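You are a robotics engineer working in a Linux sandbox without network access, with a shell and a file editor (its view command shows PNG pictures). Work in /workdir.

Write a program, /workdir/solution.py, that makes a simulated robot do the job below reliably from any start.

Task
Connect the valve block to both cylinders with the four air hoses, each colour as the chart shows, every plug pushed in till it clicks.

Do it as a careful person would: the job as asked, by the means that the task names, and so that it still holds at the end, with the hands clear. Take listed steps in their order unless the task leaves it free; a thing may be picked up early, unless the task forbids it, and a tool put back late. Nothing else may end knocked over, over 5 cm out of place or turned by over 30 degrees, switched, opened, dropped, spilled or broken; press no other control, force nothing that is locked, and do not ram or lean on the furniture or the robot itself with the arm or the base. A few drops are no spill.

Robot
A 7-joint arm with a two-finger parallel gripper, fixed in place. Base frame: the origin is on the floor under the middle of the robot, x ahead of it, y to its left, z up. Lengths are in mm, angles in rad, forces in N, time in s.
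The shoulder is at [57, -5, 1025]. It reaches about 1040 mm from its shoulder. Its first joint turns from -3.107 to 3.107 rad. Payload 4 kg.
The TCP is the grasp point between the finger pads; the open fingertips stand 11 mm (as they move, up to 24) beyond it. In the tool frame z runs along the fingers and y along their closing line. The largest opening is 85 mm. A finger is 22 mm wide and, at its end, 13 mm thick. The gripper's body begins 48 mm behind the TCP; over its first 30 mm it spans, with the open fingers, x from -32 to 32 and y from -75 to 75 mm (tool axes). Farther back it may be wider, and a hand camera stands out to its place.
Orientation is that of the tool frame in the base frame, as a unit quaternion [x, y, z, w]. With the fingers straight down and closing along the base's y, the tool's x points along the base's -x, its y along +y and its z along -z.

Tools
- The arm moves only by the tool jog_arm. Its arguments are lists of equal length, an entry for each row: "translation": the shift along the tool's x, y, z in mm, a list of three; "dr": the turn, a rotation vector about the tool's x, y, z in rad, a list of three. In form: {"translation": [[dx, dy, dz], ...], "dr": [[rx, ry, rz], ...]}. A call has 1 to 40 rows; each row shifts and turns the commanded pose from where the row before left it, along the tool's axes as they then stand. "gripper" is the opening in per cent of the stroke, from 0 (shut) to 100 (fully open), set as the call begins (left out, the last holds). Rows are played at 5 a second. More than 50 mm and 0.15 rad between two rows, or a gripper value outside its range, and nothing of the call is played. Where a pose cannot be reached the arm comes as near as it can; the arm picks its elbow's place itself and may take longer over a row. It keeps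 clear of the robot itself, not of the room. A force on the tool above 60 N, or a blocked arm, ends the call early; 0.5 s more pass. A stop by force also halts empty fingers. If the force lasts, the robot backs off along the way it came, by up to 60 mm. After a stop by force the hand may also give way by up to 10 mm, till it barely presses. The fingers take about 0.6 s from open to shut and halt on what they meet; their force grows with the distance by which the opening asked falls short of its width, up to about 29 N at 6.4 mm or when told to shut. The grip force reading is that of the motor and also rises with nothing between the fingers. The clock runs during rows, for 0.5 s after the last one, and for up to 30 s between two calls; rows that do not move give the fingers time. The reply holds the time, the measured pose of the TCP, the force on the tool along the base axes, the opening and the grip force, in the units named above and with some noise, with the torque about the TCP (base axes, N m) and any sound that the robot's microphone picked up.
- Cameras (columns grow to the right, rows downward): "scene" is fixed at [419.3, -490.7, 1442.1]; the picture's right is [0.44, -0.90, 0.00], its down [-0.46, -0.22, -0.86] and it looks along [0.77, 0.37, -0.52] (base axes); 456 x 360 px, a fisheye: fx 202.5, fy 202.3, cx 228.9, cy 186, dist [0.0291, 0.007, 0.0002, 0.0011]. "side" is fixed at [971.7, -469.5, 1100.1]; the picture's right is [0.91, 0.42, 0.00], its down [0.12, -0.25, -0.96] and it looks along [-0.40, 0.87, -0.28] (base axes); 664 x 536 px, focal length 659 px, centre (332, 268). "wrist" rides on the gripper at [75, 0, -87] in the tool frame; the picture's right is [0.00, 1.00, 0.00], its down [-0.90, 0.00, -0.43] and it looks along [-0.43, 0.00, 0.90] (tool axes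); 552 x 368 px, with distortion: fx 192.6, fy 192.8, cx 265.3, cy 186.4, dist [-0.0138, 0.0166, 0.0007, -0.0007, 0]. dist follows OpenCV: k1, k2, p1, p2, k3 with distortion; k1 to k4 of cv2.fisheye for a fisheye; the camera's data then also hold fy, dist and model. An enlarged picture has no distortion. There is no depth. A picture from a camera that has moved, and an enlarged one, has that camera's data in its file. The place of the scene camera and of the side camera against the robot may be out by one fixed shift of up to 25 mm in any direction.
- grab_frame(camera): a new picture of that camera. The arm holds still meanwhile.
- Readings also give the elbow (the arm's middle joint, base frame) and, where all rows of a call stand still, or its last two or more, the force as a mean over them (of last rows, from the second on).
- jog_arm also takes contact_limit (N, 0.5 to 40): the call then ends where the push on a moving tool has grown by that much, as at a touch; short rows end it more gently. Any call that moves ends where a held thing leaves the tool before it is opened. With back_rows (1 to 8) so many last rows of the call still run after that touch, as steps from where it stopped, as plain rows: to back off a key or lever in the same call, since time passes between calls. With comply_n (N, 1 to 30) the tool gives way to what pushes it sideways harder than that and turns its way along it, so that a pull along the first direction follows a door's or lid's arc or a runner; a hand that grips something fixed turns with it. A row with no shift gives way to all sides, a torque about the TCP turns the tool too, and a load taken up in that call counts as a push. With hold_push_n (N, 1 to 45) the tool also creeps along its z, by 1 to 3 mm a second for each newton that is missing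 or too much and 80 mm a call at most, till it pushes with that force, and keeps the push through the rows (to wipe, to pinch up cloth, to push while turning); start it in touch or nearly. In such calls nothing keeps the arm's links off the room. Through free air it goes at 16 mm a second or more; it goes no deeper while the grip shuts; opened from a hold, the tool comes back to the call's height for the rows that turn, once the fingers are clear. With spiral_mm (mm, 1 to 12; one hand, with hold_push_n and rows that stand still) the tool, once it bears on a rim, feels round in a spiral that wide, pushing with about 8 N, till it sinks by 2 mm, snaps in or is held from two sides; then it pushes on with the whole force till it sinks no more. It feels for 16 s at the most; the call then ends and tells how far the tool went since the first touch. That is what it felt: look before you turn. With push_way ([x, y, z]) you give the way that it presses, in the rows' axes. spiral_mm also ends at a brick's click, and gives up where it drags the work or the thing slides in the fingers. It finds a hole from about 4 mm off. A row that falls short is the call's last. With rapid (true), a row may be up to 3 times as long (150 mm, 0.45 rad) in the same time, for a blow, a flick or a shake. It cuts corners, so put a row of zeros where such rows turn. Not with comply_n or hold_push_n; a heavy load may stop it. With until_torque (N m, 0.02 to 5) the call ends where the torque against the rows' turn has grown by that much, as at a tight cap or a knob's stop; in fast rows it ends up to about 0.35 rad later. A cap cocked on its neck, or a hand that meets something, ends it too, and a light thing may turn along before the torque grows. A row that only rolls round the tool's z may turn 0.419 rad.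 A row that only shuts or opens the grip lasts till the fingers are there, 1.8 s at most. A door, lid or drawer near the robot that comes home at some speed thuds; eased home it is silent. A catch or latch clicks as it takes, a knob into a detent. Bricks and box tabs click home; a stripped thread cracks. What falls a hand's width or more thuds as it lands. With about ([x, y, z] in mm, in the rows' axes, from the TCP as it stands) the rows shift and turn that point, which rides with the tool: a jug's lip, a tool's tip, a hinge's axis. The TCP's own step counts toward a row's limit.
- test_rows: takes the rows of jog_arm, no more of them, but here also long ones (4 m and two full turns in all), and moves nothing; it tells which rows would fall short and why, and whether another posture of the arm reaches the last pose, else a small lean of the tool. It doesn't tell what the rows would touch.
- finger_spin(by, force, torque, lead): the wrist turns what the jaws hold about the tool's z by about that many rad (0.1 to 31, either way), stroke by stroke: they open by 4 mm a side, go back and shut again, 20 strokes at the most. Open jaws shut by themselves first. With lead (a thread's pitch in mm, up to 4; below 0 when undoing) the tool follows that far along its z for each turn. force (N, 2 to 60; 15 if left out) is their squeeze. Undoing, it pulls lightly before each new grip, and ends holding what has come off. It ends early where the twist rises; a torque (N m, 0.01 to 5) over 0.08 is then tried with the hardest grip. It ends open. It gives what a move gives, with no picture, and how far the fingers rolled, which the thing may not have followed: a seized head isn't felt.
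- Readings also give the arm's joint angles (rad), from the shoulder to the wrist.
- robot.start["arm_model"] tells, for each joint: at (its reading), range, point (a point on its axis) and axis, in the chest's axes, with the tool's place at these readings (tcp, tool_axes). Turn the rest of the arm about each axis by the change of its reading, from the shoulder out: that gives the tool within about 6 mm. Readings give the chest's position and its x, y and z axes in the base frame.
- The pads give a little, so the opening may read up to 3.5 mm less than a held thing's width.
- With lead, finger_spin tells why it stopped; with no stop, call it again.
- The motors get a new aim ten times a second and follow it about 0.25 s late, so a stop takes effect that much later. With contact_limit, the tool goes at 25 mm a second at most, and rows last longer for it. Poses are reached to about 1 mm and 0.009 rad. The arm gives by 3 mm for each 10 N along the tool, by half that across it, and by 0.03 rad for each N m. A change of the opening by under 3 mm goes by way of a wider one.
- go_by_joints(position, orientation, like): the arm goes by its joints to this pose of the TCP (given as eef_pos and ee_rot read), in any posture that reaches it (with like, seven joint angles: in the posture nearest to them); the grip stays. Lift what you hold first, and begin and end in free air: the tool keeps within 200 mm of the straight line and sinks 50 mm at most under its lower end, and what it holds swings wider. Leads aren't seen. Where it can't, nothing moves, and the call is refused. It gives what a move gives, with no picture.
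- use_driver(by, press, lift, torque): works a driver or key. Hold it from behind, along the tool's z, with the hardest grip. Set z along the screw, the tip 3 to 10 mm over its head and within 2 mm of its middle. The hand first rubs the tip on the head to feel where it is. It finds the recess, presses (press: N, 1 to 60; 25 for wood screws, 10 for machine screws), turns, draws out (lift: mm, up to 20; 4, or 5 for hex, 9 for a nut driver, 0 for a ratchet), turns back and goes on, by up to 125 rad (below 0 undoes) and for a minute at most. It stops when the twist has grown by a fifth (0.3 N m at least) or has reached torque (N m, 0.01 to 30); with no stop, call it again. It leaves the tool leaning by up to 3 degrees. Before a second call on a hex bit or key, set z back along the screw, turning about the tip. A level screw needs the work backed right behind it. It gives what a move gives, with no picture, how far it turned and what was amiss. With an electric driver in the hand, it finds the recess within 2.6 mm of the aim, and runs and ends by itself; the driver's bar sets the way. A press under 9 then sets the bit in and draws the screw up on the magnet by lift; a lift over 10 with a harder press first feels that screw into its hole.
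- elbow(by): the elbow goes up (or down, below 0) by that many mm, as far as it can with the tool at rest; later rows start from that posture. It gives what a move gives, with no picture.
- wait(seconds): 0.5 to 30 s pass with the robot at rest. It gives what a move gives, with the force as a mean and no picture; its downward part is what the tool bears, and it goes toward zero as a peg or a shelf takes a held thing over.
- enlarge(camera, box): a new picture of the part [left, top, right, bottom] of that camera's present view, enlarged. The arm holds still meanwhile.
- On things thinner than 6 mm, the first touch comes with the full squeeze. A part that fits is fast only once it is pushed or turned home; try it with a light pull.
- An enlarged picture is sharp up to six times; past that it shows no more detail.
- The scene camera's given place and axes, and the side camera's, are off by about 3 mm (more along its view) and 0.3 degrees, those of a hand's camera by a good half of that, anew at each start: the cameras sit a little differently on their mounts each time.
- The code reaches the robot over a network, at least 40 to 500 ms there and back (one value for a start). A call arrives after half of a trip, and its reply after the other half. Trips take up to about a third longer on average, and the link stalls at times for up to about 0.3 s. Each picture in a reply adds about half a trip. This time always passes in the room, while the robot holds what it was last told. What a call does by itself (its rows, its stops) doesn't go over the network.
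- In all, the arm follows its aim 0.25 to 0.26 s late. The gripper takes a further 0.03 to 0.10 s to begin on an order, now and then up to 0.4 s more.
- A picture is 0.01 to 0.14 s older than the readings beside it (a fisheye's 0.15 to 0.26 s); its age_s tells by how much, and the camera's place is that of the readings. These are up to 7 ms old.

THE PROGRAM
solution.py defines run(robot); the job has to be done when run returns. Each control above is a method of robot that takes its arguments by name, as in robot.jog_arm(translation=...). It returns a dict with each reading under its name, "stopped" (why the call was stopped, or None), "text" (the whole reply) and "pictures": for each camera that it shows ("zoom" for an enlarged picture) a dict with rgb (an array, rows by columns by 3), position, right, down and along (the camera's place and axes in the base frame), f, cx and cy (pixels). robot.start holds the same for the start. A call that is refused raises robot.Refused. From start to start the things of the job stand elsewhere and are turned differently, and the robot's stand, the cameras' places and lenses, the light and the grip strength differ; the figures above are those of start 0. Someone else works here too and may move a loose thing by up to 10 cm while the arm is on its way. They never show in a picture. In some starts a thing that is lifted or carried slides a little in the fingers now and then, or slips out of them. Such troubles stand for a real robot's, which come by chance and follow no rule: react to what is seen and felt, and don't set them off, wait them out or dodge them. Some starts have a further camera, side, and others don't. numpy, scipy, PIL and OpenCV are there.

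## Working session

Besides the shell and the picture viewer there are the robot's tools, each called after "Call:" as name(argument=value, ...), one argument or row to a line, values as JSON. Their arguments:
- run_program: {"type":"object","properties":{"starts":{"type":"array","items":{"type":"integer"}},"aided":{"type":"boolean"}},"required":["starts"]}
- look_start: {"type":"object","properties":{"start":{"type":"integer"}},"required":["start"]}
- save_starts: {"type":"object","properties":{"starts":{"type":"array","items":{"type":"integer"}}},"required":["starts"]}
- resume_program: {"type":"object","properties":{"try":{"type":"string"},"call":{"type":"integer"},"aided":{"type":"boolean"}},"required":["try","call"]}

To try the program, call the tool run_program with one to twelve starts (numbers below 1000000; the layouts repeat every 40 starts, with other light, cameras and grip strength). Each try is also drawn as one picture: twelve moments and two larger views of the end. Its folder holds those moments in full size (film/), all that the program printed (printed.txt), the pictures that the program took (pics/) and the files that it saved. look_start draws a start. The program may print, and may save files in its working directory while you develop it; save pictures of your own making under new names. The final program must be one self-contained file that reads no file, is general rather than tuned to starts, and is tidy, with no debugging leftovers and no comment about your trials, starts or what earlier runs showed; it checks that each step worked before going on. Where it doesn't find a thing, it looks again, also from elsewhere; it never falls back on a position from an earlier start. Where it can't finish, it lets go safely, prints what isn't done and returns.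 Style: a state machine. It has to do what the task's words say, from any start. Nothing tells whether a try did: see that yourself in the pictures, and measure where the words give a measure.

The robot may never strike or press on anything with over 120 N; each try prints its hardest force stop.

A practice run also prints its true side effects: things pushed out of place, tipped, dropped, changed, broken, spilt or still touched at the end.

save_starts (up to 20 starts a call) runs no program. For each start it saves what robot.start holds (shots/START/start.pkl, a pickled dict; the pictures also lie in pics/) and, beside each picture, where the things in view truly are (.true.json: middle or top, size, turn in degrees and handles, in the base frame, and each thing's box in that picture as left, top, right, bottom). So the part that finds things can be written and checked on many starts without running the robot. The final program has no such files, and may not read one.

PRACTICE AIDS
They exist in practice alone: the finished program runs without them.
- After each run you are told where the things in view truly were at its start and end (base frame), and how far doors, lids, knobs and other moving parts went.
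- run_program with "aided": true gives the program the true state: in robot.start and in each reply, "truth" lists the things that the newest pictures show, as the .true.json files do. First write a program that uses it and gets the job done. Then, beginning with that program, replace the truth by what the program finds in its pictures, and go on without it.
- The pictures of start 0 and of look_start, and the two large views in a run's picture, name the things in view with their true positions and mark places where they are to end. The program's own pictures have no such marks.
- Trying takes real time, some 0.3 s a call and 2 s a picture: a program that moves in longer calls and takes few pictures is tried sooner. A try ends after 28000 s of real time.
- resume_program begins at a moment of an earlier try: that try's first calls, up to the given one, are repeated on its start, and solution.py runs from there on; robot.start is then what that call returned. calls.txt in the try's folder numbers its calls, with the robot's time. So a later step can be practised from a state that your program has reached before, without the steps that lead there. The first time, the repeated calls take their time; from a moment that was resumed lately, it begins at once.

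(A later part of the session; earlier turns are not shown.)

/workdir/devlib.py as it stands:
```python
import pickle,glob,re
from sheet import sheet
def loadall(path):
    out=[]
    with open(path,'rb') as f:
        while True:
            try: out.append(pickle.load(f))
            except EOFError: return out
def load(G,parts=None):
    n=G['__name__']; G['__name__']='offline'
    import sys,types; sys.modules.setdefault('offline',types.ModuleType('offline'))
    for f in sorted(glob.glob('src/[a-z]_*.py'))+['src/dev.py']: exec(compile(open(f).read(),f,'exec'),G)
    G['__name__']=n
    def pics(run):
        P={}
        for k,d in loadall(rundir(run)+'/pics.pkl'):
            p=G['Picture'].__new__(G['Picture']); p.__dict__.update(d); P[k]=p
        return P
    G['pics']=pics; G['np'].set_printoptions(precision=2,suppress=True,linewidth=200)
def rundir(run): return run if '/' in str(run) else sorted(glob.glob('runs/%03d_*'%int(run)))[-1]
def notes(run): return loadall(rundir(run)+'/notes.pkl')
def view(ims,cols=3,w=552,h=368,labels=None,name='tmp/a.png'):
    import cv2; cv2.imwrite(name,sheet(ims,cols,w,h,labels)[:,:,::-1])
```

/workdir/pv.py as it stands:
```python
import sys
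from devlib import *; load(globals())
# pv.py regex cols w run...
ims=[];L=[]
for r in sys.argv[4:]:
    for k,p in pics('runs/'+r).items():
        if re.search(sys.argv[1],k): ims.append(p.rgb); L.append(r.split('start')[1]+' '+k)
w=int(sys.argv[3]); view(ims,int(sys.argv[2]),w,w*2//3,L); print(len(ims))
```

```bash
cd /workdir && awk '/== EXAMINE blue 7/{c++} c>=1' runs/032_start54/log.txt | head -42 | cut -c1-200; echo ......; awk '/== AIM blue 7/{c++} c>=1' runs/032_start64/log.txt | head -24 | cut -c1-330
```

```text
== EXAMINE blue 7
  592 move P([-61.5 -218.1 105.0] -405 l0.00)  err[-2.2 0.3 2.2] F[0.0 -0.6 -0.8] gap 85.3 q3 0.9 q7 -2.64 
pic 039_plug
fit blue([-68.0 -212.3 7.5] h-53 s0 m0.01) blue([-68.6 -211.0 8.8] h-49 s-2 m0.11)
grasp P([-67.1 -212.8 25.0] -49 l0.06) 29.00 15.00 True 0.14
== GRASP blue 7
  595 move P([-67.1 -212.8 105.0] -409 l0.06) {'gripper': np.float64(34.11764705882353)} err[-2.4 -0.7 1.5] F[0.4 0.7 1.0] gap 29.8 q3 0.9 q7 -2.65 
  596 move P([-67.1 -212.8 75.0] -409 l0.06)  err[-2.1 -1.7 0.7] F[-0.1 0.0 0.8] gap 29.8 q3 0.8 q7 -2.62 
  598 move P([-67.1 -212.8 47.0] -409 l0.06)  err[-1.9 0.7 -0.2] F[-0.1 0.0 -0.8] gap 29.8 q3 0.8 q7 -2.58 
  599 move P([-65.1 -213.5 47.2] -409 l0.06)  err[-1.4 0.2 0.8] F[0.0 -0.4 -0.1] gap 29.8 q3 0.8 q7 -2.58 
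  601 move P([-65.7 -213.0 46.2] -409 l0.06)  err[-1.0 -0.1 0.8] F[0.0 -0.2 -0.3] gap 29.8 q3 0.8 q7 -2.58 
  602 move P([-65.7 -213.0 31.2] -409 l0.06) {'contact_limit': 4} err[0.6 -1.2 1.7] F[0.8 -0.4 0.1] gap 29.8 q3 0.8 q7 -2.57 
  604 move P([-65.7 -213.0 24.2] -409 l0.06) {'contact_limit': 3} err[-0.4 -0.3 1.9] F[0.1 0.7 -0.1] gap 29.8 q3 0.8 q7 -2.56 
  606 move P([-65.7 -213.0 24.2] -409 l0.06) {'gripper': 0.0} err[-0.3 -0.4 2.0] F[0.1 -0.1 0.1] gap 14.9 q3 0.8 q7 -2.56 
== CARRY blue 7
  612 move P([-73.0 -218.0 100.0] -360 l0.00) {'contact_limit': 7} err[-0.4 -0.6 1.9] F[-0.3 0.8 -0.1] gap 14.9 q3 0.7 q7 -1.95 
== AIM blue 7
  614 move P([-55.6 -218.0 59.2] -360 l0.10)  err[0.2 -0.4 2.4] F[0.1 0.3 -0.5] gap 14.9 q3 0.6 q7 -1.84 
pic 040_held
held [5.0 -0.9 16.4] [-99.5 -0.1 10.4] 0.26
== PUT_DOWN blue 7
  617 move P([-55.6 -278.0 45.0] -360 l0.10)  err[0.3 -0.2 1.5] F[-0.6 -0.5 -0.4] gap 14.9 q3 0.6 q7 -1.79 
  620 move P([-55.6 -278.0 25.0] -360 l0.10) {'contact_limit': 3} err[-0.8 -0.8 2.0] F[-0.0 -0.2 0.5] gap 14.9 q3 0.5 q7 -1.77 
== LET_GO blue 7
  621 move P([-55.6 -278.0 25.0] -360 l0.10) {'gripper': 30.470588235294116} err[-0.7 -0.7 2.2] F[-0.1 0.3 0.0] gap 25.8 q3 0.5 q7 -1.77 
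  623 move P([-55.6 -278.0 70.0] -360 l0.10)  err[-0.1 0.1 2.9] F[0.2 -0.0 1.0] gap 25.8 q3 0.6 q7 -1.81 
== CHOOSE blue 7
  624 move P([-55.6 -278.0 200.0] -360 l0.10)  err[0.3 1.8 3.1] F[-0.1 1.0 -1.3] gap 25.8 q3 0.7 q7 -1.94 heard: thud
  626 move P([-40.0 -278.0 280.0] -359 l0.00)  err[0.0 -0.1 0.5] F[-0.2 0.1 0.2] gap 25.8 q3 0.7 q7 -2.06 
  635 jump P([-40.0 -278.0 280.0] -180 l0.00)  err[0.2 0.1 -0.1] F[0.4 -1.1 -0.3] gap 25.8 q3 0.0 q7 0.79 
  637 move P([-40.0 -278.0 280.0] -180 l0.00) {'gripper': 100} err[0.2 0.1 -0.2] F[0.2 -0.2 0.1] gap 85.2 q3 0.0 q7 0.79 
pic 041_over
seen (blue([-17.1 -194.8 7.5] h-38 s0 m0.58))
== EXAMINE blue 7
  644 move P([-9.2 -200.9 155.0] -398 l0.00)  err[0.0 0.5 -1.4] F[0.2 -0.1 -0.4] gap 85.2 q3 0.9 q7 -2.69 
pic 042_plug
fit blue([-15.8 -198.0 7.5] h-38 s0 m0.15) blue([-15.9 -196.3 13.0] h-36 s-25 m0.27)
grasp P([-189.2 -35.6 23.8] -139 l0.00) 18.50 4.50 False 3.55
== GRASP blue 7
  647 move P([-9.2 -200.9 160.0] -398 l0.00)  err[-0.1 -0.1 -1.2] F[-0.1 1.0 0.1] gap 85.2 q3 0.9 q7 -2.69 
  654 move P([-189.2 -35.6 160.0] -139 l0.00) {'gripper': np.float64(21.764705882352942)} err[-0.4 -0.6 -0.4] F[0.4 -0.2 0.3] gap 18.6 q3 -0.2 q7 1.22 
  656 move P([-189.2 -35.6 73.8] -139 l0.00)  err[-0.0 0.2 -0.4] F[0.2 0.9 0.0] gap 18.6 q3 -0.1 q7 1.15 
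......
== AIM blue 7
  610 move P([-60.6 -218.0 59.1] -360 l0.10)  err[0.4 0.9 1.5] F[0.1 -0.2 -0.8] gap 14.9 q3 0.6 q7 -2.21 
pic 047_held
held [-1.6 1.6 18.2] [-99.6 0.1 9.4] 0.32
  612 move P([-61.3 -219.7 58.5] -360 l0.09)  err[0.2 0.8 2.1] F[0.1 0.2 -0.0] gap 14.9 q3 0.6 q7 -2.21 
pic 048_held
held [-0.7 1.8 16.8] [-99.3 -0.1 12.1] 0.30
bore 7 0.88 0.51 0.33 0.24
  614 move P([-38.6 -219.4 57.9] -360 l0.12)  err[1.0 -0.2 1.5] F[0.4 0.1 -0.6] gap 14.9 q3 0.6 q7 -2.23 
  616 move P([-39.2 -218.6 56.4] -360 l0.12)  err[2.0 -0.4 2.1] F[0.1 -0.2 -0.3] gap 14.9 q3 0.6 q7 -2.23 
  617 move P([-39.7 -217.7 55.8] -360 l0.12)  err[1.7 0.1 2.7] F[-0.0 0.2 -0.2] gap 14.9 q3 0.6 q7 -2.23 
  618 move P([-39.9 -218.3 55.1] -360 l0.12)  err[1.2 0.3 2.2] F[0.3 0.3 -0.2] gap 14.9 q3 0.6 q7 -2.23 
== PUSH blue 7
  621 move P([-26.7 -218.3 55.1] -360 l0.12) {'contact_limit': 10} err[0.3 -1.7 2.3] F[-3.2 -0.1 2.1] gap 14.9 q3 0.6 q7 -2.25 rot[0 -12 -0] M[4 -5 -1]
depth 6.86
  624 move P([-26.7 -218.3 55.1] -360 l0.12) {'hold_push_n': 12} err[4.1 2.0 2.7] F[-9.4 0.9 3.1] gap 14.9 q3 0.6 q7 -2.28 rot[0 -11 -0] M[4 5 3]
  628 move P([-22.4 -219.7 57.9] -360 l0.11) {'hold_push_n': 15} err[1.3 1.1 -0.1] F[-13.2 3.3 6.0] gap 14.9 q3 0.6 q7 -2.28 rot[1 -11 -0] M[4 2 7]
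  632 move P([-20.7 -219.9 57.8] -360 l0.11) {'hold_push_n': 18} err[0.0 0.1 0.0] F[-17.5 4.0 6.7] gap 14.9 q3 0.6 q7 -2.29 rot[0 -11 -0] M[3 3 11]
pull 13.76 -17.47 False
== TUG blue 7
  634 move P([-20.7 -219.8 57.8] -360 l0.11) {'hold_push_n': 6} err[-2.0 -1.9 -0.4] F[3.5 -1.6 -0.0] gap 14.9 q3 0.6 q7 -2.26 rot[-1 -13 -0] M[-5 -6 -10]
MISS tug 13.76 11.36 3.47 False True
  637 move P([-23.4 -219.7 57.4] -360 l0.13) {'hold_push_n': 12} err[1.6 2.2 0.6] F[-9.9 1.3 4.8] gap 14.9 q3 0.6 q7 -2.29 rot[0 -11 -0] M[8 7 5]
  639 move P([-20.7 -219.3 58.0] -360 l0.11) {'hold_push_n': 1} err[-0.2 0.0 -0.3] F[-2.0 -1.0 2.3] gap 14.9 q3 0.6 q7 -2.27 rot[-0 -12 -0] M[-3 -3 -4]
```

```bash
cd /workdir && awk '/== AIM blue 7/{c++} c>=1' runs/032_start64/log.txt | tail -n +25 | grep -v "^seat [0-6]\|pic\|jump" | cut -c1-250 | head -50; grep -c "snap" runs/032_start64/log.txt; grep "heard" runs/032_start64/log.txt | sed 's/ move.*heard/ heard/'; python3 pv.py '^04[678]_' 3 620 032_start64; cp tmp/a.png tmp/b.png; python3 pv.py '^0(38|39|40|41|42)_' 3 620 032_start54
```

```text
== LET_GO blue 7
  640 move P([-20.9 -219.2 57.7] -360 l0.12) {'gripper': 30.470588235294116} err[0.3 0.9 -1.2] F[-0.1 -0.2 0.4] gap 26.4 q3 0.6 q7 -2.28 
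  642 move P([-20.9 -219.2 102.7] -360 l0.12)  err[0.1 0.0 -0.6] F[-0.1 -0.4 0.3] gap 26.4 q3 0.6 q7 -2.30 
== CHOOSE blue 7
== INSPECT blue 7
  643 move P([-20.9 -219.2 200.0] -360 l0.12)  err[-1.0 -0.3 -0.1] F[-0.1 0.7 -1.2] gap 26.4 q3 0.6 q7 -2.38 
  646 move P([-50.0 190.0 190.0] -312 l0.00)  err[1.6 -0.5 -2.8] F[0.5 0.6 -0.3] gap 26.4 q3 0.5 q7 -2.25 
  654 move P([-50.0 190.0 190.0] -180 l0.00) {'gripper': 100} err[0.2 -0.2 -0.4] F[0.1 0.1 0.2] gap 84.9 q3 -0.0 q7 -0.21 
  656 move P([-50.0 190.0 200.0] -180 l0.00)  err[-0.4 0.6 0.5] F[-1.0 0.3 0.5] gap 84.9 q3 -0.0 q7 -0.21 
  658 move P([-50.0 0.0 190.0] -180 l0.00) {'gripper': 100} err[-1.3 0.4 -0.6] F[0.1 -0.4 0.1] gap 84.9 q3 -0.0 q7 0.12 
  659 move P([-50.0 0.0 200.0] -180 l0.00)  err[-0.8 0.7 -0.4] F[-0.2 0.2 0.1] gap 84.9 q3 -0.0 q7 0.12 
  661 move P([-50.0 -190.0 190.0] -180 l0.00) {'gripper': 100} err[-1.5 1.1 -2.4] F[-0.1 -0.2 -0.1] gap 84.9 q3 0.0 q7 0.45 
seat 7 blue([-17.8 -218.0 40.5] h0 s0 m0.00)
== REGRASP blue 7
  663 move P([-50.0 -190.0 200.0] -180 l0.00)  err[-0.5 0.6 -1.9] F[0.2 0.6 0.2] gap 84.9 q3 0.0 q7 0.45 
  664 move P([-19.8 -218.0 200.0] -181 l0.00)  err[-1.8 -0.5 -1.6] F[0.2 -0.4 1.3] gap 84.9 q3 0.0 q7 0.45 
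  675 move P([-19.8 -218.0 200.0] -360 l0.00) {'gripper': 100} err[0.4 -0.1 0.1] F[-0.1 -0.0 0.1] gap 84.9 q3 0.2 q7 -2.62 
  677 move P([-19.8 -218.0 92.5] -360 l0.00) {'gripper': 29.41176470588235} err[0.3 0.0 0.4] F[0.4 -0.1 0.5] gap 24.5 q3 0.2 q7 -2.60 
  678 move P([-19.8 -218.0 85.5] -360 l0.00)  err[0.4 0.1 0.6] F[-0.4 0.0 0.1] gap 24.5 q3 0.2 q7 -2.60 
  681 move P([-19.8 -218.0 57.5] -360 l0.00) {'contact_limit': 4} err[0.2 -0.2 1.2] F[0.4 -0.4 -0.3] gap 24.5 q3 0.2 q7 -2.60 
  682 move P([-19.8 -218.0 57.5] -360 l0.00) {'gripper': 0.0} err[0.8 -1.1 1.5] F[-0.3 -1.6 0.1] gap 14.8 q3 0.2 q7 -2.60 
== PUSH blue 7
depth 14.20
  686 move P([-19.8 -218.0 57.5] -360 l0.00) {'hold_push_n': 12} err[1.4 -1.1 1.9] F[-10.8 0.4 4.0] gap 14.8 q3 0.2 q7 -2.60 rot[0 1 -0] M[-1 2 3]
  690 move P([-19.6 -219.7 59.4] -360 l0.01) {'hold_push_n': 15} err[0.1 0.1 0.0] F[-15.6 1.2 4.3] gap 14.8 q3 0.2 q7 -2.60 rot[1 1 -1] M[-3 11 6]
  693 move P([-19.5 -219.7 59.4] -360 l0.01) {'hold_push_n': 18} err[0.0 0.0 -0.1] F[-17.5 1.0 5.5] gap 14.8 q3 0.2 q7 -2.60 rot[0 1 -1] M[4 6 9]
pull 14.57 -17.54 False
== TUG blue 7
  696 move P([-19.5 -219.7 59.3] -360 l0.01) {'hold_push_n': 6} err[-2.1 -1.6 -0.4] F[3.1 -3.5 0.5] gap 14.8 q3 0.2 q7 -2.59 rot[-0 -1 -0] M[-6 -0 -11]
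MISS tug 14.57 12.30 3.13 True True
  698 move P([-22.1 -219.4 58.9] -360 l0.01) {'hold_push_n': 12} err[1.9 1.7 0.2] F[-10.0 -0.6 3.1] gap 14.8 q3 0.2 q7 -2.59 rot[0 1 -0] M[-4 9 4]
== RELEASE blue 7
  700 move P([-19.5 -219.5 59.1] -360 l0.01) {'hold_push_n': 2} err[-0.3 -0.1 -0.3] F[-3.0 -2.4 1.0] gap 14.8 q3 0.2 q7 -2.59 rot[-0 0 -0] M[-3 6 -6]
== LET_GO blue 7
  703 move P([-19.8 -219.4 58.8] -360 l0.00) {'gripper': 30.352941176470587} err[-0.5 2.0 -1.0] F[0.0 -0.3 -0.1] gap 25.2 q3 0.2 q7 -2.59 
  704 move P([-19.8 -219.4 103.8] -360 l0.00)  err[-0.6 2.0 -0.8] F[-0.5 -0.6 -0.4] gap 25.2 q3 0.2 q7 -2.60 
== CHOOSE blue 7
== INSPECT blue 7
  706 move P([-19.8 -219.4 200.0] -360 l0.00)  err[0.8 0.2 -0.6] F[0.5 -0.4 -0.8] gap 25.2 q3 0.2 q7 -2.61 
  711 move P([-50.0 190.0 190.0] -180 l0.00) {'gripper': 100} err[-1.2 -1.2 -0.8] F[-0.1 0.2 0.2] gap 85.0 q3 -0.5 q7 -0.45 
  712 move P([-50.0 190.0 200.0] -180 l0.00)  err[-1.6 -0.3 0.1] F[0.4 -0.1 0.4] gap 85.0 q3 -0.5 q7 -0.44 
  714 move P([-50.0 0.0 190.0] -199 l0.00)  err[-1.0 1.4 0.6] F[0.2 -0.2 -0.6] gap 85.0 q3 -0.4 q7 -0.40 
  718 move P([-50.0 0.0 190.0] -180 l0.00) {'gripper': 100} err[0.0 -0.4 0.3] F[0.2 0.2 -0.0] gap 85.0 q3 0.0 q7 0.14 
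  720 move P([-50.0 0.0 200.0] -180 l0.00)  err[-0.3 -0.5 0.3] F[0.6 0.8 -0.3] gap 85.0 q3 0.0 q7 0.14 
  722 move P([-50.0 -190.0 190.0] -180 l0.00) {'gripper': 100} err[-0.3 -0.6 -0.9] F[-0.0 -0.5 0.2] gap 85.0 q3 0.0 q7 0.45 
seat 7 blue([-17.8 -218.0 40.5] h0 s0 m0.00)
== PARK blue 7
  723 move P([-50.0 -190.0 190.0] -180 l0.00) {'gripper': 100} err[-0.1 -0.9 -0.9] F[0.2 0.0 0.0] gap 85.0 q3 0.0 q7 0.45 
  725 move P([-50.0 -190.0 280.0] -180 l0.00)  err[-0.9 0.5 -2.9] F[-0.1 0.4 -0.9] gap 85.0 q3 0.0 q7 0.45 
7
  109 heard: snap
  170 heard: snap
  247 heard: snap
  305 heard: snap
  424 heard: snap
  486 heard: snap
  563 heard: snap
3
5
```

View /workdir/tmp/a.png

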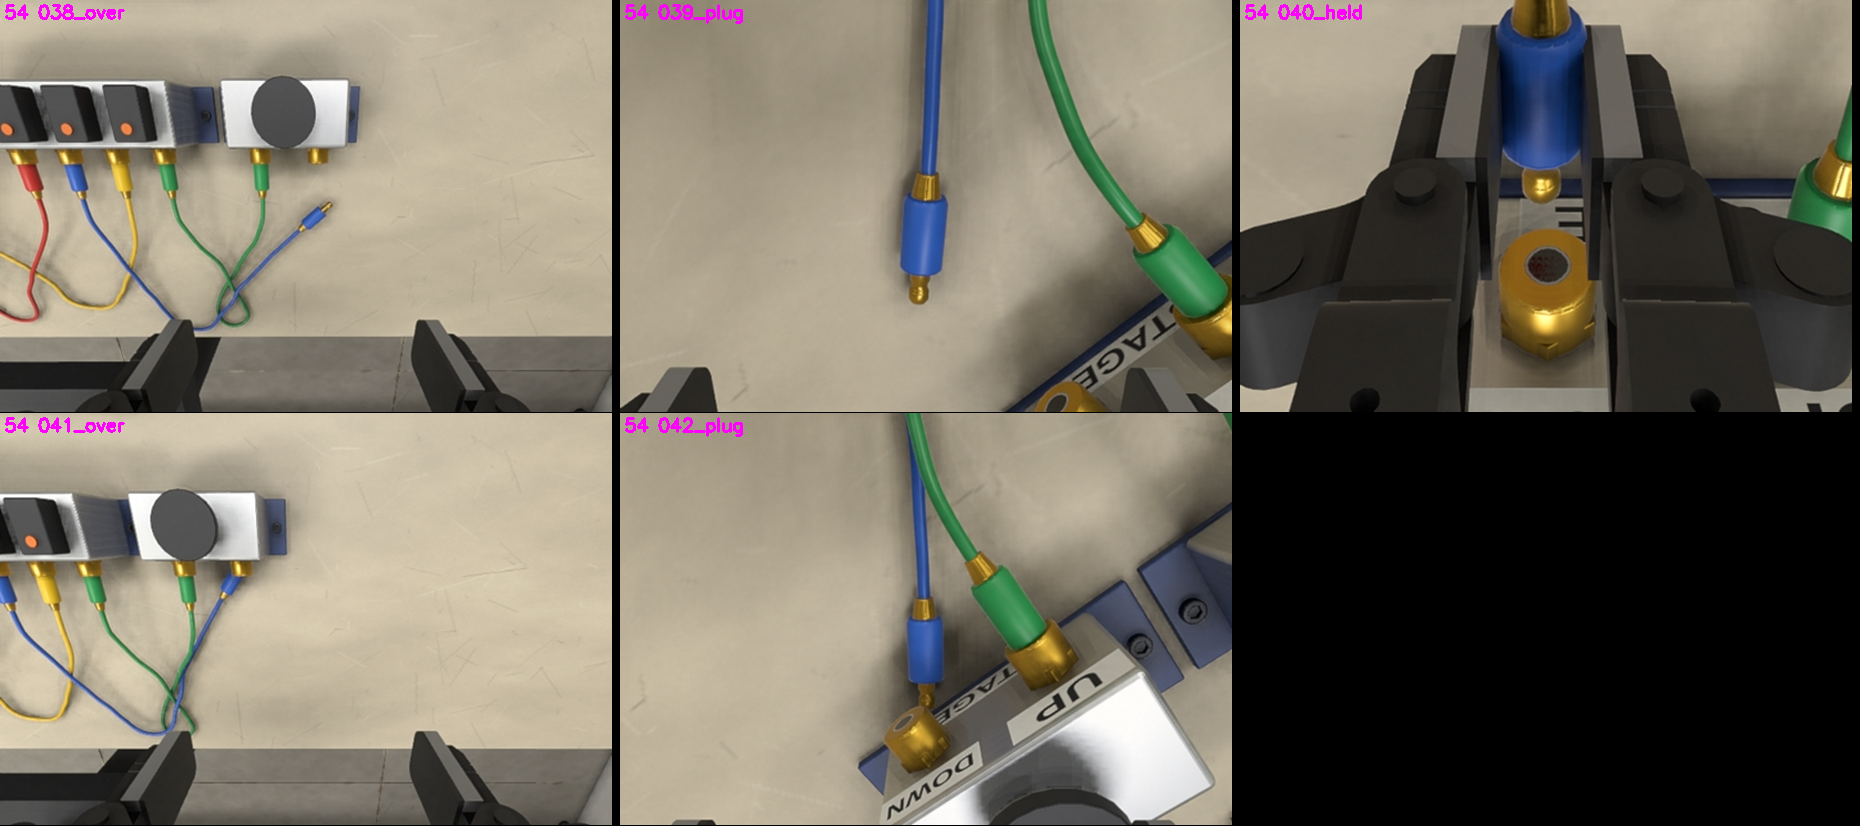

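View /workdir/tmp/b.png

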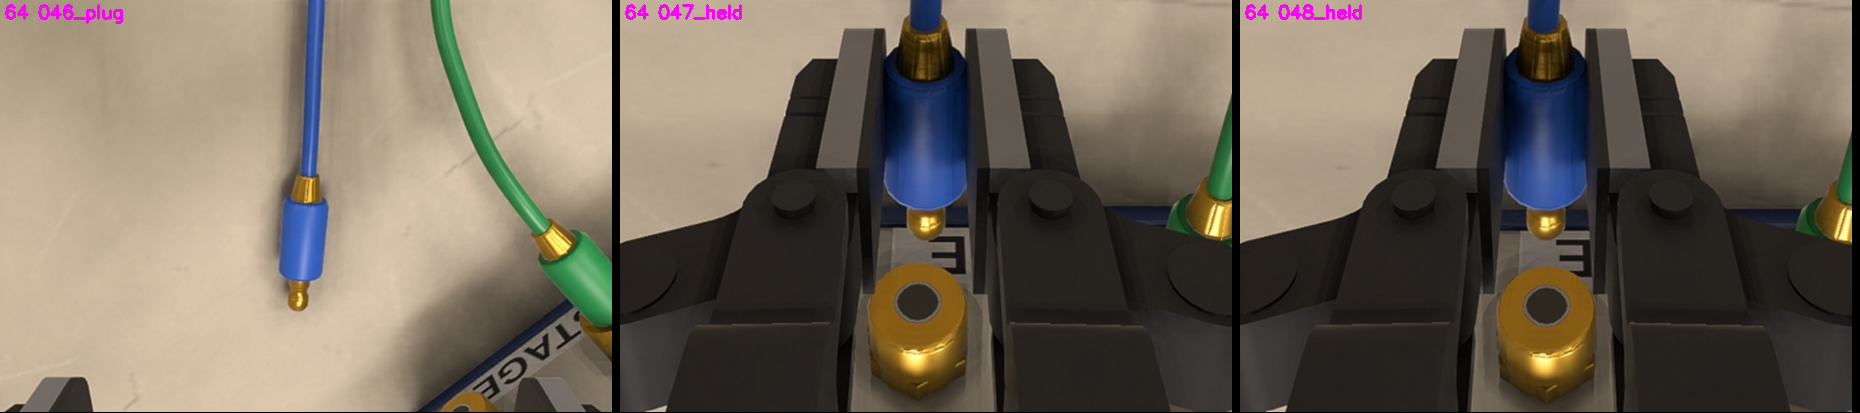

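```bash
cd /workdir && grep -H "MISS tug" runs/02[6-9]_*/log.txt runs/03[0-2]_*/log.txt | sed 's/runs.//; s/.log.txt//' | cut -c1-110; echo; for r in runs/02[89]_* runs/03[12]_*; do echo -n "$(basename $r | sed s/_start/:/)=$(grep -c 'heard.*snap' $r/log.txt) "; done; echo; python3 - <<'EOF'
import glob,re,collections
C=collections.Counter(); D=[]
for f in glob.glob('/workdir/runs/02[89]_*/log.txt')+glob.glob('/workdir/runs/03[12]_*/log.txt'):
    L=open(f).read().split('\n')
    for i,l in enumerate(L):
        if 'snap' in l:
            m=re.search(r"\{'(\w+)': (\d+)",l); C[m.groups() if m else l[:80]]+=1
        if l.startswith('pull'): D.append((float(l.split()[1]),l.split()[3]))
print(C)
import numpy as np
print(np.percentile([d for d,c in D if c=='True'],[0,5,50,95,100]),[d for d,c in D if c!='True'])
EOF
grep -h "heard" runs/032_start64/log.txt | head -2 | cut -c1-400
```

```text
032_start64:MISS tug 13.76 11.36 3.47 False True
032_start64:MISS tug 14.57 12.30 3.13 True True

028:19=8 028:2=8 028:22=8 028:23=8 028:25=8 028:28=8 028:30=8 028:35=8 028:36=8 028:38=8 028:4=8 028:7=8 029:40=8 029:41=8 029:43=8 029:45=8 029:46=8 029:48=8 029:49=7 029:50=8 029:51=8 029:52=8 029:53=8 029:70=8 031:0=8 031:5=8 031:8=8 031:9=8 032:54=8 032:55=8 032:56=8 032:57=8 032:58=8 032:60=8 032:61=8 032:64=7 032:66=8 032:67=8 032:69=8 032:71=8 
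Counter({('hold_push_n', '12'): 268, ('hold_push_n', '15'): 49, ('hold_push_n', '18'): 1})
[10.86   12.7985 14.755  16.193  17.    ] [13.76, 14.57]
  109 move P([-19.9 216.5 60.8] -0 l0.02) {'hold_push_n': 15} err[1.2 1.5 -0.6] F[-15.3 -4.1 2.2] gap 15.1 q3 -0.5 q7 2.65 rot[-1 2 0] M[-3 1 -9] | heard: snap
  170 move P([-23.4 -24.8 61.7] 0 l0.00) {'hold_push_n': 15} err[2.7 2.7 -0.7] F[-15.3 1.2 -2.0] gap 14.7 q3 -0.7 q7 2.91 rot[0 1 0] M[-1 9 -3] | heard: snap
```

```bash
cd /workdir && python3 - <<'EOF'
import glob,re,numpy as np
# all pulls (force along +u) in earlier logs, with whether a click came before, and whether the plug gave way
R=[]
for f in sorted(glob.glob('/workdir/runs/0[0-3]*/log.txt')):
    L=open(f).read().split('\n'); clicked=False; inpush=False
    for i,l in enumerate(L):
        if l.startswith('== AIM') or l.startswith('== REGRASP'): clicked=False; inpush=True
        if l.startswith('== LET_GO'): inpush=False
        m=re.search(r' F\[(\S+) ',l)
        if inpush and m and float(m.group(1))>2.5: R.append((f.split('/')[3][:3],clicked,float(m.group(1)),'snap' in l))
        if 'snap' in l: clicked=True
import collections
G=collections.defaultdict(list)
for r,c,F,s in R: G[r,c].append(F)
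for k,v in G.items(): print(k,len(v),np.percentile(v,[0,50,100]).round(1))
EOF
awk '/== AIM green 5/{c++} c>=1' runs/027_start30/log.txt | grep -A14 "== PUSH" | head -44 | cut -c1-230
```

```text
('011', True) 19 [ 2.6  8.8 11.9]
('013', True) 17 [ 2.7  7.2 10. ]
('013', False) 1 [9.6 9.6 9.6]
('014', True) 62 [ 2.6  7.  10.5]
('014', False) 2 [3.  3.3 3.6]
('015', True) 111 [2.6 7.1 9.9]
('019', True) 1 [6.8 6.8 6.8]
('021', True) 1 [5.7 5.7 5.7]
('022', True) 1 [8.5 8.5 8.5]
('023', True) 111 [2.6 7.2 9.6]
('024', True) 99 [ 2.6  7.2 11. ]
('024', False) 2 [3.  3.4 3.8]
('025', True) 6 [2.7 5.3 5.8]
('025', False) 2 [2.8 2.8 2.8]
('026', True) 21 [5.1 5.7 6.6]
('026', False) 4 [3.3 4.5 4.9]
('027', True) 86 [2.6 7.3 9.6]
('027', False) 51 [3.  7.3 9.1]
('032', False) 2 [3.1 3.3 3.5]
== PUSH green 5
  582 move P([-28.5 -68.3 55.2] 0 l0.14) {'contact_limit': 10} err[0.7 0.5 1.4] F[-4.5 -0.8 1.5] gap 14.7 q3 -0.4 q7 2.82 rot[0 -14 0] M[-4 3 -3]
depth 7.26
  586 move P([-28.5 -68.3 55.2] 0 l0.14) {'hold_push_n': 12} err[4.2 3.7 1.6] F[-9.1 -1.8 3.3] gap 14.7 q3 -0.4 q7 2.83 rot[0 -13 1] M[-1 11 -5]
  590 move P([-22.9 -68.7 56.9] 0 l0.13) {'hold_push_n': 15} err[1.1 1.5 0.6] F[-15.1 -1.7 6.6] gap 14.7 q3 -0.4 q7 2.82 rot[0 -12 -0] M[-5 9 -2] | heard: snap
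== TUG green 5
  593 move P([-21.1 -68.4 57.5] -0 l0.12) {'hold_push_n': 8} err[-4.1 -4.3 -0.3] F[5.4 -2.1 0.0] gap 14.7 q3 -0.4 q7 2.80 rot[-0 -15 0] M[-6 -11 -6]
pull 13.64 8.09 5.44 True False
  595 move P([-27.0 -68.6 57.2] 0 l0.15) {'hold_push_n': 3} err[-0.3 -0.3 0.2] F[-3.6 -1.8 2.3] gap 14.7 q3 -0.4 q7 2.80 rot[-0 -14 0] M[-4 -2 -5]
MISS doubtful
== LET_GO green 5
  597 move P([-27.5 -68.6 57.4] 0 l0.14) {'gripper': 30.23529411764706} err[0.0 0.0 0.1] F[0.3 -0.4 0.1] gap 25.1 q3 -0.4 q7 2.80 
  598 move P([-27.5 -68.6 102.4] 0 l0.14)  err[2.0 1.4 -1.7] F[-0.0 -0.7 0.8] gap 25.1 q3 -0.4 q7 2.83 
== CHOOSE green 5
== INSPECT green 5
--
== PUSH green 5
depth 7.20
  643 move P([-27.1 -69.1 58.2] 0 l0.00) {'hold_push_n': 12} err[3.7 4.6 0.9] F[-12.8 -0.9 5.5] gap 14.9 q3 -0.7 q7 2.73 rot[-0 2 0] M[-2 6 -4]
  646 move P([-21.3 -68.5 59.2] 0 l0.02) {'hold_push_n': 15} err[0.1 0.2 -0.2] F[-15.6 -0.1 4.1] gap 14.9 q3 -0.7 q7 2.73 rot[0 2 0] M[0 10 -1]
  650 move P([-21.1 -68.4 59.0] 0 l0.02) {'hold_push_n': 18} err[0.1 0.2 -0.3] F[-17.7 -0.5 6.3] gap 14.9 q3 -0.7 q7 2.73 rot[-0 2 0] M[-2 16 0]
== TUG green 5
  654 move P([-20.9 -68.3 58.7] 0 l0.02) {'hold_push_n': 8} err[-3.8 -3.9 0.4] F[3.2 -0.1 -0.5] gap 14.9 q3 -0.7 q7 2.71 rot[0 -1 0] M[-0 -4 -1]
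pull 13.78 8.84 3.18 False False
  655 move P([-26.3 -68.4 59.1] 0 l0.01) {'hold_push_n': 3} err[0.1 0.1 0.2] F[-2.7 0.6 2.7] gap 14.9 q3 -0.7 q7 2.71 rot[0 0 0] M[-2 2 3]
MISS doubtful
== LET_GO green 5
  657 move P([-26.2 -68.4 59.3] 0 l0.00) {'gripper': 30.470588235294116} err[0.0 0.0 0.0] F[0.1 -0.1 0.1] gap 26.3 q3 -0.7 q7 2.71 
  658 move P([-26.2 -68.4 104.3] 0 l0.00)  err[-0.1 0.2 0.5] F[-0.4 -0.9 0.6] gap 26.3 q3 -0.7 q7 2.74 
== CHOOSE green 5
== INSPECT green 5
--
== PUSH green 5
depth 8.70
  698 move P([-26.1 -68.2 57.7] 0 l0.00) {'hold_push_n': 12} err[4.0 3.7 0.5] F[-12.1 -0.3 2.5] gap 14.7 q3 -0.7 q7 2.73 rot[0 1 0] M[1 4 -3]
  702 move P([-20.7 -68.4 58.3] 0 l0.01) {'hold_push_n': 15} err[0.1 0.2 -0.3] F[-14.5 -0.1 3.4] gap 14.7 q3 -0.7 q7 2.73 rot[-0 1 0] M[1 11 -6]
  706 move P([-20.5 -68.3 58.0] 0 l0.01) {'hold_push_n': 18} err[0.2 0.2 -0.1] F[-17.2 -1.5 3.6] gap 14.7 q3 -0.7 q7 2.73 rot[-0 2 0] M[-6 15 -2]
== TUG green 5
  709 move P([-20.2 -68.4 57.9] 0 l0.02) {'hold_push_n': 8} err[-4.4 -4.6 1.0] F[3.7 0.1 -0.9] gap 14.7 q3 -0.7 q7 2.71 rot[0 -0 -0] M[2 -2 -3]
pull 13.64 7.66 3.75 True False
  711 move P([-26.5 -68.5 58.9] -0 l0.00) {'hold_push_n': 3} err[0.1 0.1 0.2] F[-3.0 0.1 2.3] gap 14.7 q3 -0.7 q7 2.72 rot[-0 0 0] M[-3 -3 -4]
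MISS doubtful
== LET_GO green 5
  712 move P([-26.4 -68.5 59.1] 0 l0.00) {'gripper': 30.23529411764706} err[0.7 0.9 -0.6] F[-0.5 0.1 0.5] gap 25.6 q3 -0.7 q7 2.72 
```

```bash
cd /workdir && ls -d runs/025* runs/026*; for r in runs/025* runs/026*; do grep -n "pitches = \|TUG_FORCE =\|TUG_FORCE)" $r/solution.py | cut -c1-160; break; done; for r in runs/026*; do grep -n "pitches = \|TUG_FORCE =" $r/solution.py | cut -c1-160; break; done; cat runs/026*/log.txt | grep -v "^pic\|^bore" | cut -c1-215 | grep -A60 -m1 "== PUSH" | head -70
```

```text
runs/025_start19
runs/025_start22
runs/025_start30
runs/025_start36
runs/026_start19
runs/026_start22
runs/026_start30
runs/026_start36
== PUSH yellow 0
depth -4.45 0 P([-39.3 220.1 60.9] 0 l0.02)
  115 move P([-39.3 220.1 60.9] 0 l0.02) {'hold_push_n': 16, 'spiral_mm': 3} err[15.1 -0.4 -0.3] F[-8.0 0.3 0.2] gap 14.5 q3 -0.1 q7 2.70 rot[-5 4 3] M[-1 -2 -2] | the tool went since the first touch: [4.7, -0.3, -0
deep 10.07
  119 move P([-24.2 219.7 60.6] 2 l0.06) {'hold_push_n': 12, 'about': [-3.292422096626994, -1.5811297227748016, 21.096771804584645]} err[2.4 0.4 -0.1] F[-10.4 2.3 2.0] gap 14.5 q3 -0.2 q7 2.70 rot[-5 5 3] M[0 5 2]
deep 12.24
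  122 move P([-21.8 220.1 60.5] 2 l0.07) {'hold_push_n': 14, 'about': [-3.292422096626994, -1.5811297227748016, 21.096771804584645]} err[3.6 0.0 -1.2] F[-14.3 1.9 0.4] gap 14.5 q3 -0.2 q7 2.71 rot[-5 5 3] M[3 10 -11
deep 15.71
  125 move P([-18.2 220.1 59.3] 2 l0.07) {'hold_push_n': 7} err[-1.1 -0.1 -0.4] F[5.7 1.0 -6.9] gap 14.5 q3 -0.2 q7 2.69 rot[-4 3 3] M[1 4 -1]
pull 15.71 15.11 5.66 True
  126 move P([-19.3 220.0 58.9] 2 l0.05) {'hold_push_n': 1} err[0.2 -0.1 0.3] F[-1.4 1.3 -4.5] gap 14.5 q3 -0.2 q7 2.69 rot[-4 4 3] M[1 14 -3]
== LET_GO yellow 0
  128 move P([-19.1 219.9 59.2] 2 l0.06) {'gripper': 30.0} err[0.0 0.0 0.0] F[-0.1 0.2 -0.2] gap 25.6 q3 -0.2 q7 2.69 
  130 move P([-19.1 219.9 104.2] 2 l0.06)  err[1.2 -0.7 2.3] F[0.1 -0.5 -0.1] gap 25.6 q3 -0.2 q7 2.72 
== CHOOSE yellow 0
  131 move P([-19.1 219.9 200.0] 2 l0.06)  err[0.5 -0.1 1.5] F[0.2 -0.1 -0.6] gap 25.6 q3 -0.3 q7 2.77 
  133 move P([-40.0 -10.0 280.0] -58 l0.00)  err[-1.6 0.5 2.6] F[0.1 -0.5 0.5] gap 25.6 q3 0.1 q7 2.51 
  140 jump P([-40.0 -10.0 280.0] -180 l0.00)  err[0.1 0.1 -0.2] F[0.6 -0.0 -1.0] gap 25.6 q3 0.0 q7 0.38 
  142 move P([-40.0 -10.0 280.0] -180 l0.00) {'gripper': 100} err[0.1 0.1 -0.2] F[-0.1 -0.2 -0.2] gap 85.0 q3 0.0 q7 0.38 
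seen (yellow([-114.1 -25.3 7.5] h-60 s0 m0.09) red([-43.9 -269.4 7.5] h172 s0 m0.04) red([-42.8 -219.8 7.5] h172 s0 m0.08) green([-147.4 -370.8 7.5] h142 s0 m0.07) green([-176.7 -410.5 7.5] h142 s0 m0.13) blue([-55.
== EXAMINE yellow 4
  147 move P([-109.2 -34.0 105.0] -60 l0.00)  err[-0.3 0.3 0.0] F[0.3 -0.1 -0.9] gap 85.0 q3 -0.2 q7 2.47 
fit yellow([-115.9 -28.9 7.5] h-68 s0 m0.01) yellow([-114.7 -28.8 9.5] h-68 s-1 m0.10)
grasp P([-114.9 -28.0 25.2] -68 l0.09) 29.00 15.00 True 0.00
== GRASP yellow 4
  150 move P([-114.9 -28.0 105.0] -68 l0.09) {'gripper': np.float64(34.11764705882353)} err[-0.1 0.2 0.3] F[1.1 -0.9 0.3] gap 28.8 q3 -0.1 q7 2.22 
  151 move P([-114.9 -28.0 75.2] -68 l0.09)  err[-2.0 1.4 -0.4] F[0.3 0.5 -0.2] gap 28.8 q3 -0.1 q7 2.18 
  152 move P([-114.9 -28.0 47.2] -68 l0.09)  err[-2.0 1.1 -0.9] F[-0.1 -0.0 -0.7] gap 28.8 q3 -0.0 q7 2.14 
  153 move P([-113.0 -29.1 48.1] -68 l0.09)  err[-1.3 0.8 -0.7] F[-0.1 -0.1 -0.2] gap 28.8 q3 -0.0 q7 2.14 
  155 move P([-113.0 -29.1 33.1] -68 l0.09) {'contact_limit': 4} err[-0.9 0.1 -0.1] F[-0.1 0.5 -0.3] gap 28.8 q3 0.0 q7 2.13 
  156 move P([-113.0 -29.1 26.1] -68 l0.09) {'contact_limit': 3} err[-1.0 -1.1 0.2] F[0.3 0.8 -0.3] gap 28.8 q3 0.0 q7 2.12 
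  158 move P([-113.0 -29.1 26.1] -68 l0.09) {'gripper': 0.0} err[-0.9 -1.1 0.3] F[0.2 0.1 0.1] gap 15.2 q3 0.0 q7 2.12 
== CARRY yellow 4
  164 move P([-73.0 -23.0 100.0] 0 l0.00) {'contact_limit': 7} err[0.3 -1.2 -0.7] F[0.6 0.3 0.3] gap 15.2 q3 -0.8 q7 2.95 
== AIM yellow 4
  166 move P([-57.3 -23.0 59.3] 0 l0.10)  err[-0.8 -0.4 -0.2] F[0.4 0.0 -0.3] gap 15.2 q3 -0.8 q7 2.72 
held [1.2 -2.2 19.7] [-99.9 -0.4 4.9] 0.24
  168 move P([-57.7 -20.6 60.2] 0 l0.05)  err[-0.4 -1.2 -1.2] F[0.1 0.4 0.1] gap 15.2 q3 -0.8 q7 2.74 
held [1.1 -1.8 21.1] [-100.0 -0.3 2.4] 0.24
  170 move P([-35.7 -20.9 61.8] 0 l0.02)  err[-1.4 -0.9 -1.0] F[0.1 0.3 -0.0] gap 14.8 q3 -0.8 q7 2.75 
  172 move P([-34.3 -20.0 62.8] 0 l0.02)  err[-0.5 -0.3 -0.8] F[-0.0 0.2 -0.2] gap 14.8 q3 -0.8 q7 2.75 
  173 move P([-35.1 -20.6 62.6] 0 l0.02)  err[-1.2 -0.4 -0.6] F[-0.3 0.1 -0.1] gap 14.8 q3 -0.8 q7 2.75 
  174 move P([-34.5 -20.5 62.4] 0 l0.02)  err[-1.1 -1.1 -0.6] F[0.1 0.2 -0.3] gap 14.8 q3 -0.8 q7 2.75 
== PUSH yellow 4
depth -3.83 0 P([-34.5 -20.5 62.4] 0 l0.02)
  182 move P([-34.5 -20.5 62.4] 0 l0.02) {'hold_push_n': 16, 'spiral_mm': 3} err[14.3 -0.8 -0.9] F[-8.3 0.4 1.4] gap 14.8 q3 -0.8 q7 2.79 rot[0 3 0] M[-2 -2 -2] | the tool went since the first touch: [4.9, -0.4, 0.4
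deep 10.26
  185 move P([-20.1 -21.3 61.5] 0 l0.03) {'hold_push_n': 12, 'about': [1.1305013962326433, -1.81612522069992, 21.070487450494603]} err[2.0 0.1 -0.2] F[-11.9 1.8 3.2] gap 14.8 q3 -0.8 q7 2.80 rot[1 5 0] M[3 -4 -2]
deep 11.98
  189 move P([-18.1 -21.2 61.3] 0 l0.05) {'hold_push_n': 14, 'about': [1.1305013962326433, -1.81612522069992, 21.070487450494603]} err[3.8 -0.1 -1.1] F[-14.1 -0.4 2.1] gap 14.8 q3 -0.8 q7 2.80 rot[1 5 0] M[-2 0 2] |
deep 15.74
  192 move P([-14.3 -21.3 60.2] 0 l0.05) {'hold_push_n': 7} err[-0.7 0.1 -0.4] F[5.8 -0.5 -6.6] gap 14.8 q3 -0.8 q7 2.79 rot[1 3 0] M[-1 -12 0]
pull 15.74 15.54 5.78 True
  193 move P([-15.0 -21.2 59.8] 0 l0.03) {'hold_push_n': 1} err[0.2 0.0 0.1] F[-1.9 0.2 -2.9] gap 14.8 q3 -0.8 q7 2.80 rot[1 4 0] M[-2 2 -2]
== LET_GO yellow 4
  195 move P([-14.8 -21.2 59.9] 0 l0.04) {'gripper': 30.352941176470587} err[0.8 -0.4 1.9] F[-0.3 0.3 -0.4] gap 25.5 q3 -0.8 q7 2.80 
  196 move P([-14.8 -21.2 104.9] 0 l0.04)  err[-0.1 -0.6 2.2] F[1.1 0.5 0.3] gap 25.5 q3 -0.9 q7 2.87 
== CHOOSE yellow 4
  197 move P([-14.8 -21.2 200.0] 0 l0.04)  err[0.4 0.7 1.1] F[-0.1 -0.5 0.7] gap 25.5 q3 -1.2 q7 2.89 
  200 move P([-40.0 -269.4 280.0] -85 l0.00)  err[2.5 -1.3 0.8] F[-0.0 -0.1 -0.2] gap 25.5 q3 -0.8 q7 2.19 
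  205 jump P([-40.0 -269.4 280.0] -180 l0.00)  err[-0.2 0.3 -0.5] F[-0.8 -1.0 0.4] gap 25.5 q3 0.0 q7 0.85 
```

```bash
cd /workdir && grep -n 'trace("pull"' runs/027_start30/solution.py; python3 - <<'EOF'
import glob,re
for f in sorted(glob.glob('/workdir/runs/02[4-7]*/log.txt')+glob.glob('/workdir/runs/014*/log.txt')):
    L=open(f).read().split('\n'); S=[]; cur=None
    for l in L:
        m=re.match(r'== (AIM|REGRASP) (\w+ \d)',l)
        if m: cur=dict(p=m.group(2),k=m.group(1)[0],snap=False,push=0,pull=0,d='',h=''); S.append(cur)
        if l.startswith('== LET_GO'): cur=None
        if cur is None: continue
        m=re.search(r' F\[(\S+) ',l)
        if m: cur['push']=max(cur['push'],-float(m.group(1))); cur['pull']=max(cur['pull'],float(m.group(1)))
        if 'snap' in l: cur['snap']=True
        if l.startswith('pull'): cur['d']=' '.join(l.split()[1:3])
    bad={s['p'] for s in S if s['d'] and not s['snap']}
    for p in bad:
        print(f.split('/')[3],p,' | '.join('%s%s +%.0f -%.1f d%s'%(s['k'],'*' if s['snap'] else '',s['push'],s['pull'],s['d']) for s in S if s['p']==p))
EOF
```

```text
1359:        trace("pull", deepest, self.depth(), arm.force @ inward, self.pushed_home, holds)  #DEV
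025_start30 yellow 4 A +1 -0.4 d | A +19 -2.8 d10.98 8.38 | R* +8 -5.8 d13.91 13.91
025_start36 yellow 4 A +0 -0.6 d | A +18 -2.8 d10.73 10.57 | R* +8 -5.7 d13.82 13.73
026_start22 red 2 A* +12 -5.2 d14.82 12.28 | R +15 -4.9 d13.09 11.96 | R +15 -4.6 d13.73 12.47 | R +16 -4.4 d13.40 11.05
027_start19 green 5 A* +10 -3.4 d13.91 6.57 | R +17 -8.6 d13.63 9.72 | R +17 -8.9 d13.33 10.16
027_start19 blue 3 A* +10 -3.5 d14.05 6.45 | R +17 -7.7 d13.37 9.59 | R +18 -5.5 d13.22 9.74
027_start2 yellow 0 A* +13 -4.4 d14.87 7.76 | R +18 -6.9 d13.48 9.84 | R +15 -6.7 d13.76 10.87
027_start2 red 1 A* +14 -5.1 d14.77 8.63 | R +16 -7.4 d13.58 9.58 | R +17 -7.0 d13.58 10.22
027_start2 yellow 4 A* +11 -3.5 d14.34 6.59 | R +18 -6.8 d13.68 9.84 | R +16 -8.5 d13.55 9.80
027_start2 green 6 A* +11 -5.3 d14.68 10.15 | R +18 -6.5 d13.74 10.32
027_start2 blue 7 A* +17 -1.1 d13.46 5.80 | R +16 -8.5 d13.83 10.95 | R +17 -8.3 d13.00 9.83
027_start22 green 6 A* +11 -5.8 d15.02 9.74 | R +17 -8.3 d15.19 11.77
027_start23 yellow 4 A* +12 -2.9 d14.68 7.73 | R +17 -8.1 d12.90 8.65 | R +17 -7.7 d13.10 9.56
027_start23 yellow 0 A* +10 -2.3 d14.65 7.72 | R +16 -7.3 d12.92 9.33 | R +15 -7.1 d12.35 9.30
027_start23 blue 7 A* +9 -3.0 d13.32 7.88 | R +16 -7.9 d13.42 9.84 | R +19 -7.1 d13.20 9.64
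027_start23 red 2 A* +13 -2.3 d14.78 6.18 | R +16 -7.1 d12.73 9.01 | R +18 -3.0 d13.01 6.03 | R +18 -8.0 d12.71 8.84 | R +18 -7.6 d13.26 9.37
027_start28 yellow 0 A* +11 -6.8 d14.88 10.66 | R +16 -8.7 d19.19 16.03 | R +16 -6.9 d19.39 16.71
027_start30 blue 7 A* +14 -2.5 d13.63 6.85 | R +16 -7.7 d13.89 10.11 | R +18 -7.2 d13.07 9.35
027_start30 green 5 A* +15 -5.4 d13.64 8.09 | R +18 -3.2 d13.78 8.84 | R +17 -3.7 d13.64 7.66 | R +18 -3.5 d13.50 7.73 | R +18 -6.9 d14.10 10.28
027_start30 red 1 A* +13 -0.5 d15.52 -6.99 | A* +13 -3.7 d15.69 6.91 | R +17 -5.8 d12.71 7.99 | R +18 -9.1 d13.45 9.98
027_start35 blue 7 A* +9 -3.7 d11.99 6.61 | R +17 -6.4 d13.75 11.11 | R +16 -8.2 d13.32 10.21
027_start36 green 5 A* +9 -2.4 d14.58 6.93 | R +16 -7.9 d15.19 12.27 | R +15 -7.8 d14.63 11.77
027_start36 green 6 A* +11 -2.9 d13.94 6.33 | R +18 -7.1 d15.07 11.48 | R +16 -6.7 d15.06 11.43
027_start36 red 1 A* +11 -3.6 d15.98 9.69 | R +16 -7.7 d16.08 12.83
027_start38 yellow 0 A* +9 -3.5 d13.80 8.13 | R +17 -8.7 d18.43 15.17
027_start38 green 6 A +15 -4.4 d12.00 9.22 | R* +9 -2.3 d12.38 4.46 | R +17 -0.5 d12.61 -20.80 | A* +11 -7.4 d14.00 11.03
027_start38 red 1 A* +8 -2.6 d14.07 6.46 | R +16 -7.2 d18.18 15.30 | R +16 -8.4 d18.17 15.60
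027_start4 green 5 A* +12 -3.5 d13.57 7.61 | R +18 -3.6 d13.97 7.68 | R +15 -2.1 d14.13 5.32 | R +20 -1.8 d13.57 6.22 | R +18 -8.4 d13.54 9.85
027_start7 yellow 4 A* +8 -3.9 d13.14 5.80 | R +17 -6.9 d17.99 14.87 | R +16 -6.9 d19.96 17.17
027_start7 red 1 A* +9 -2.8 d13.78 5.73 | R +16 -8.5 d19.20 15.42 | R +16 -8.2 d19.26 16.93
```

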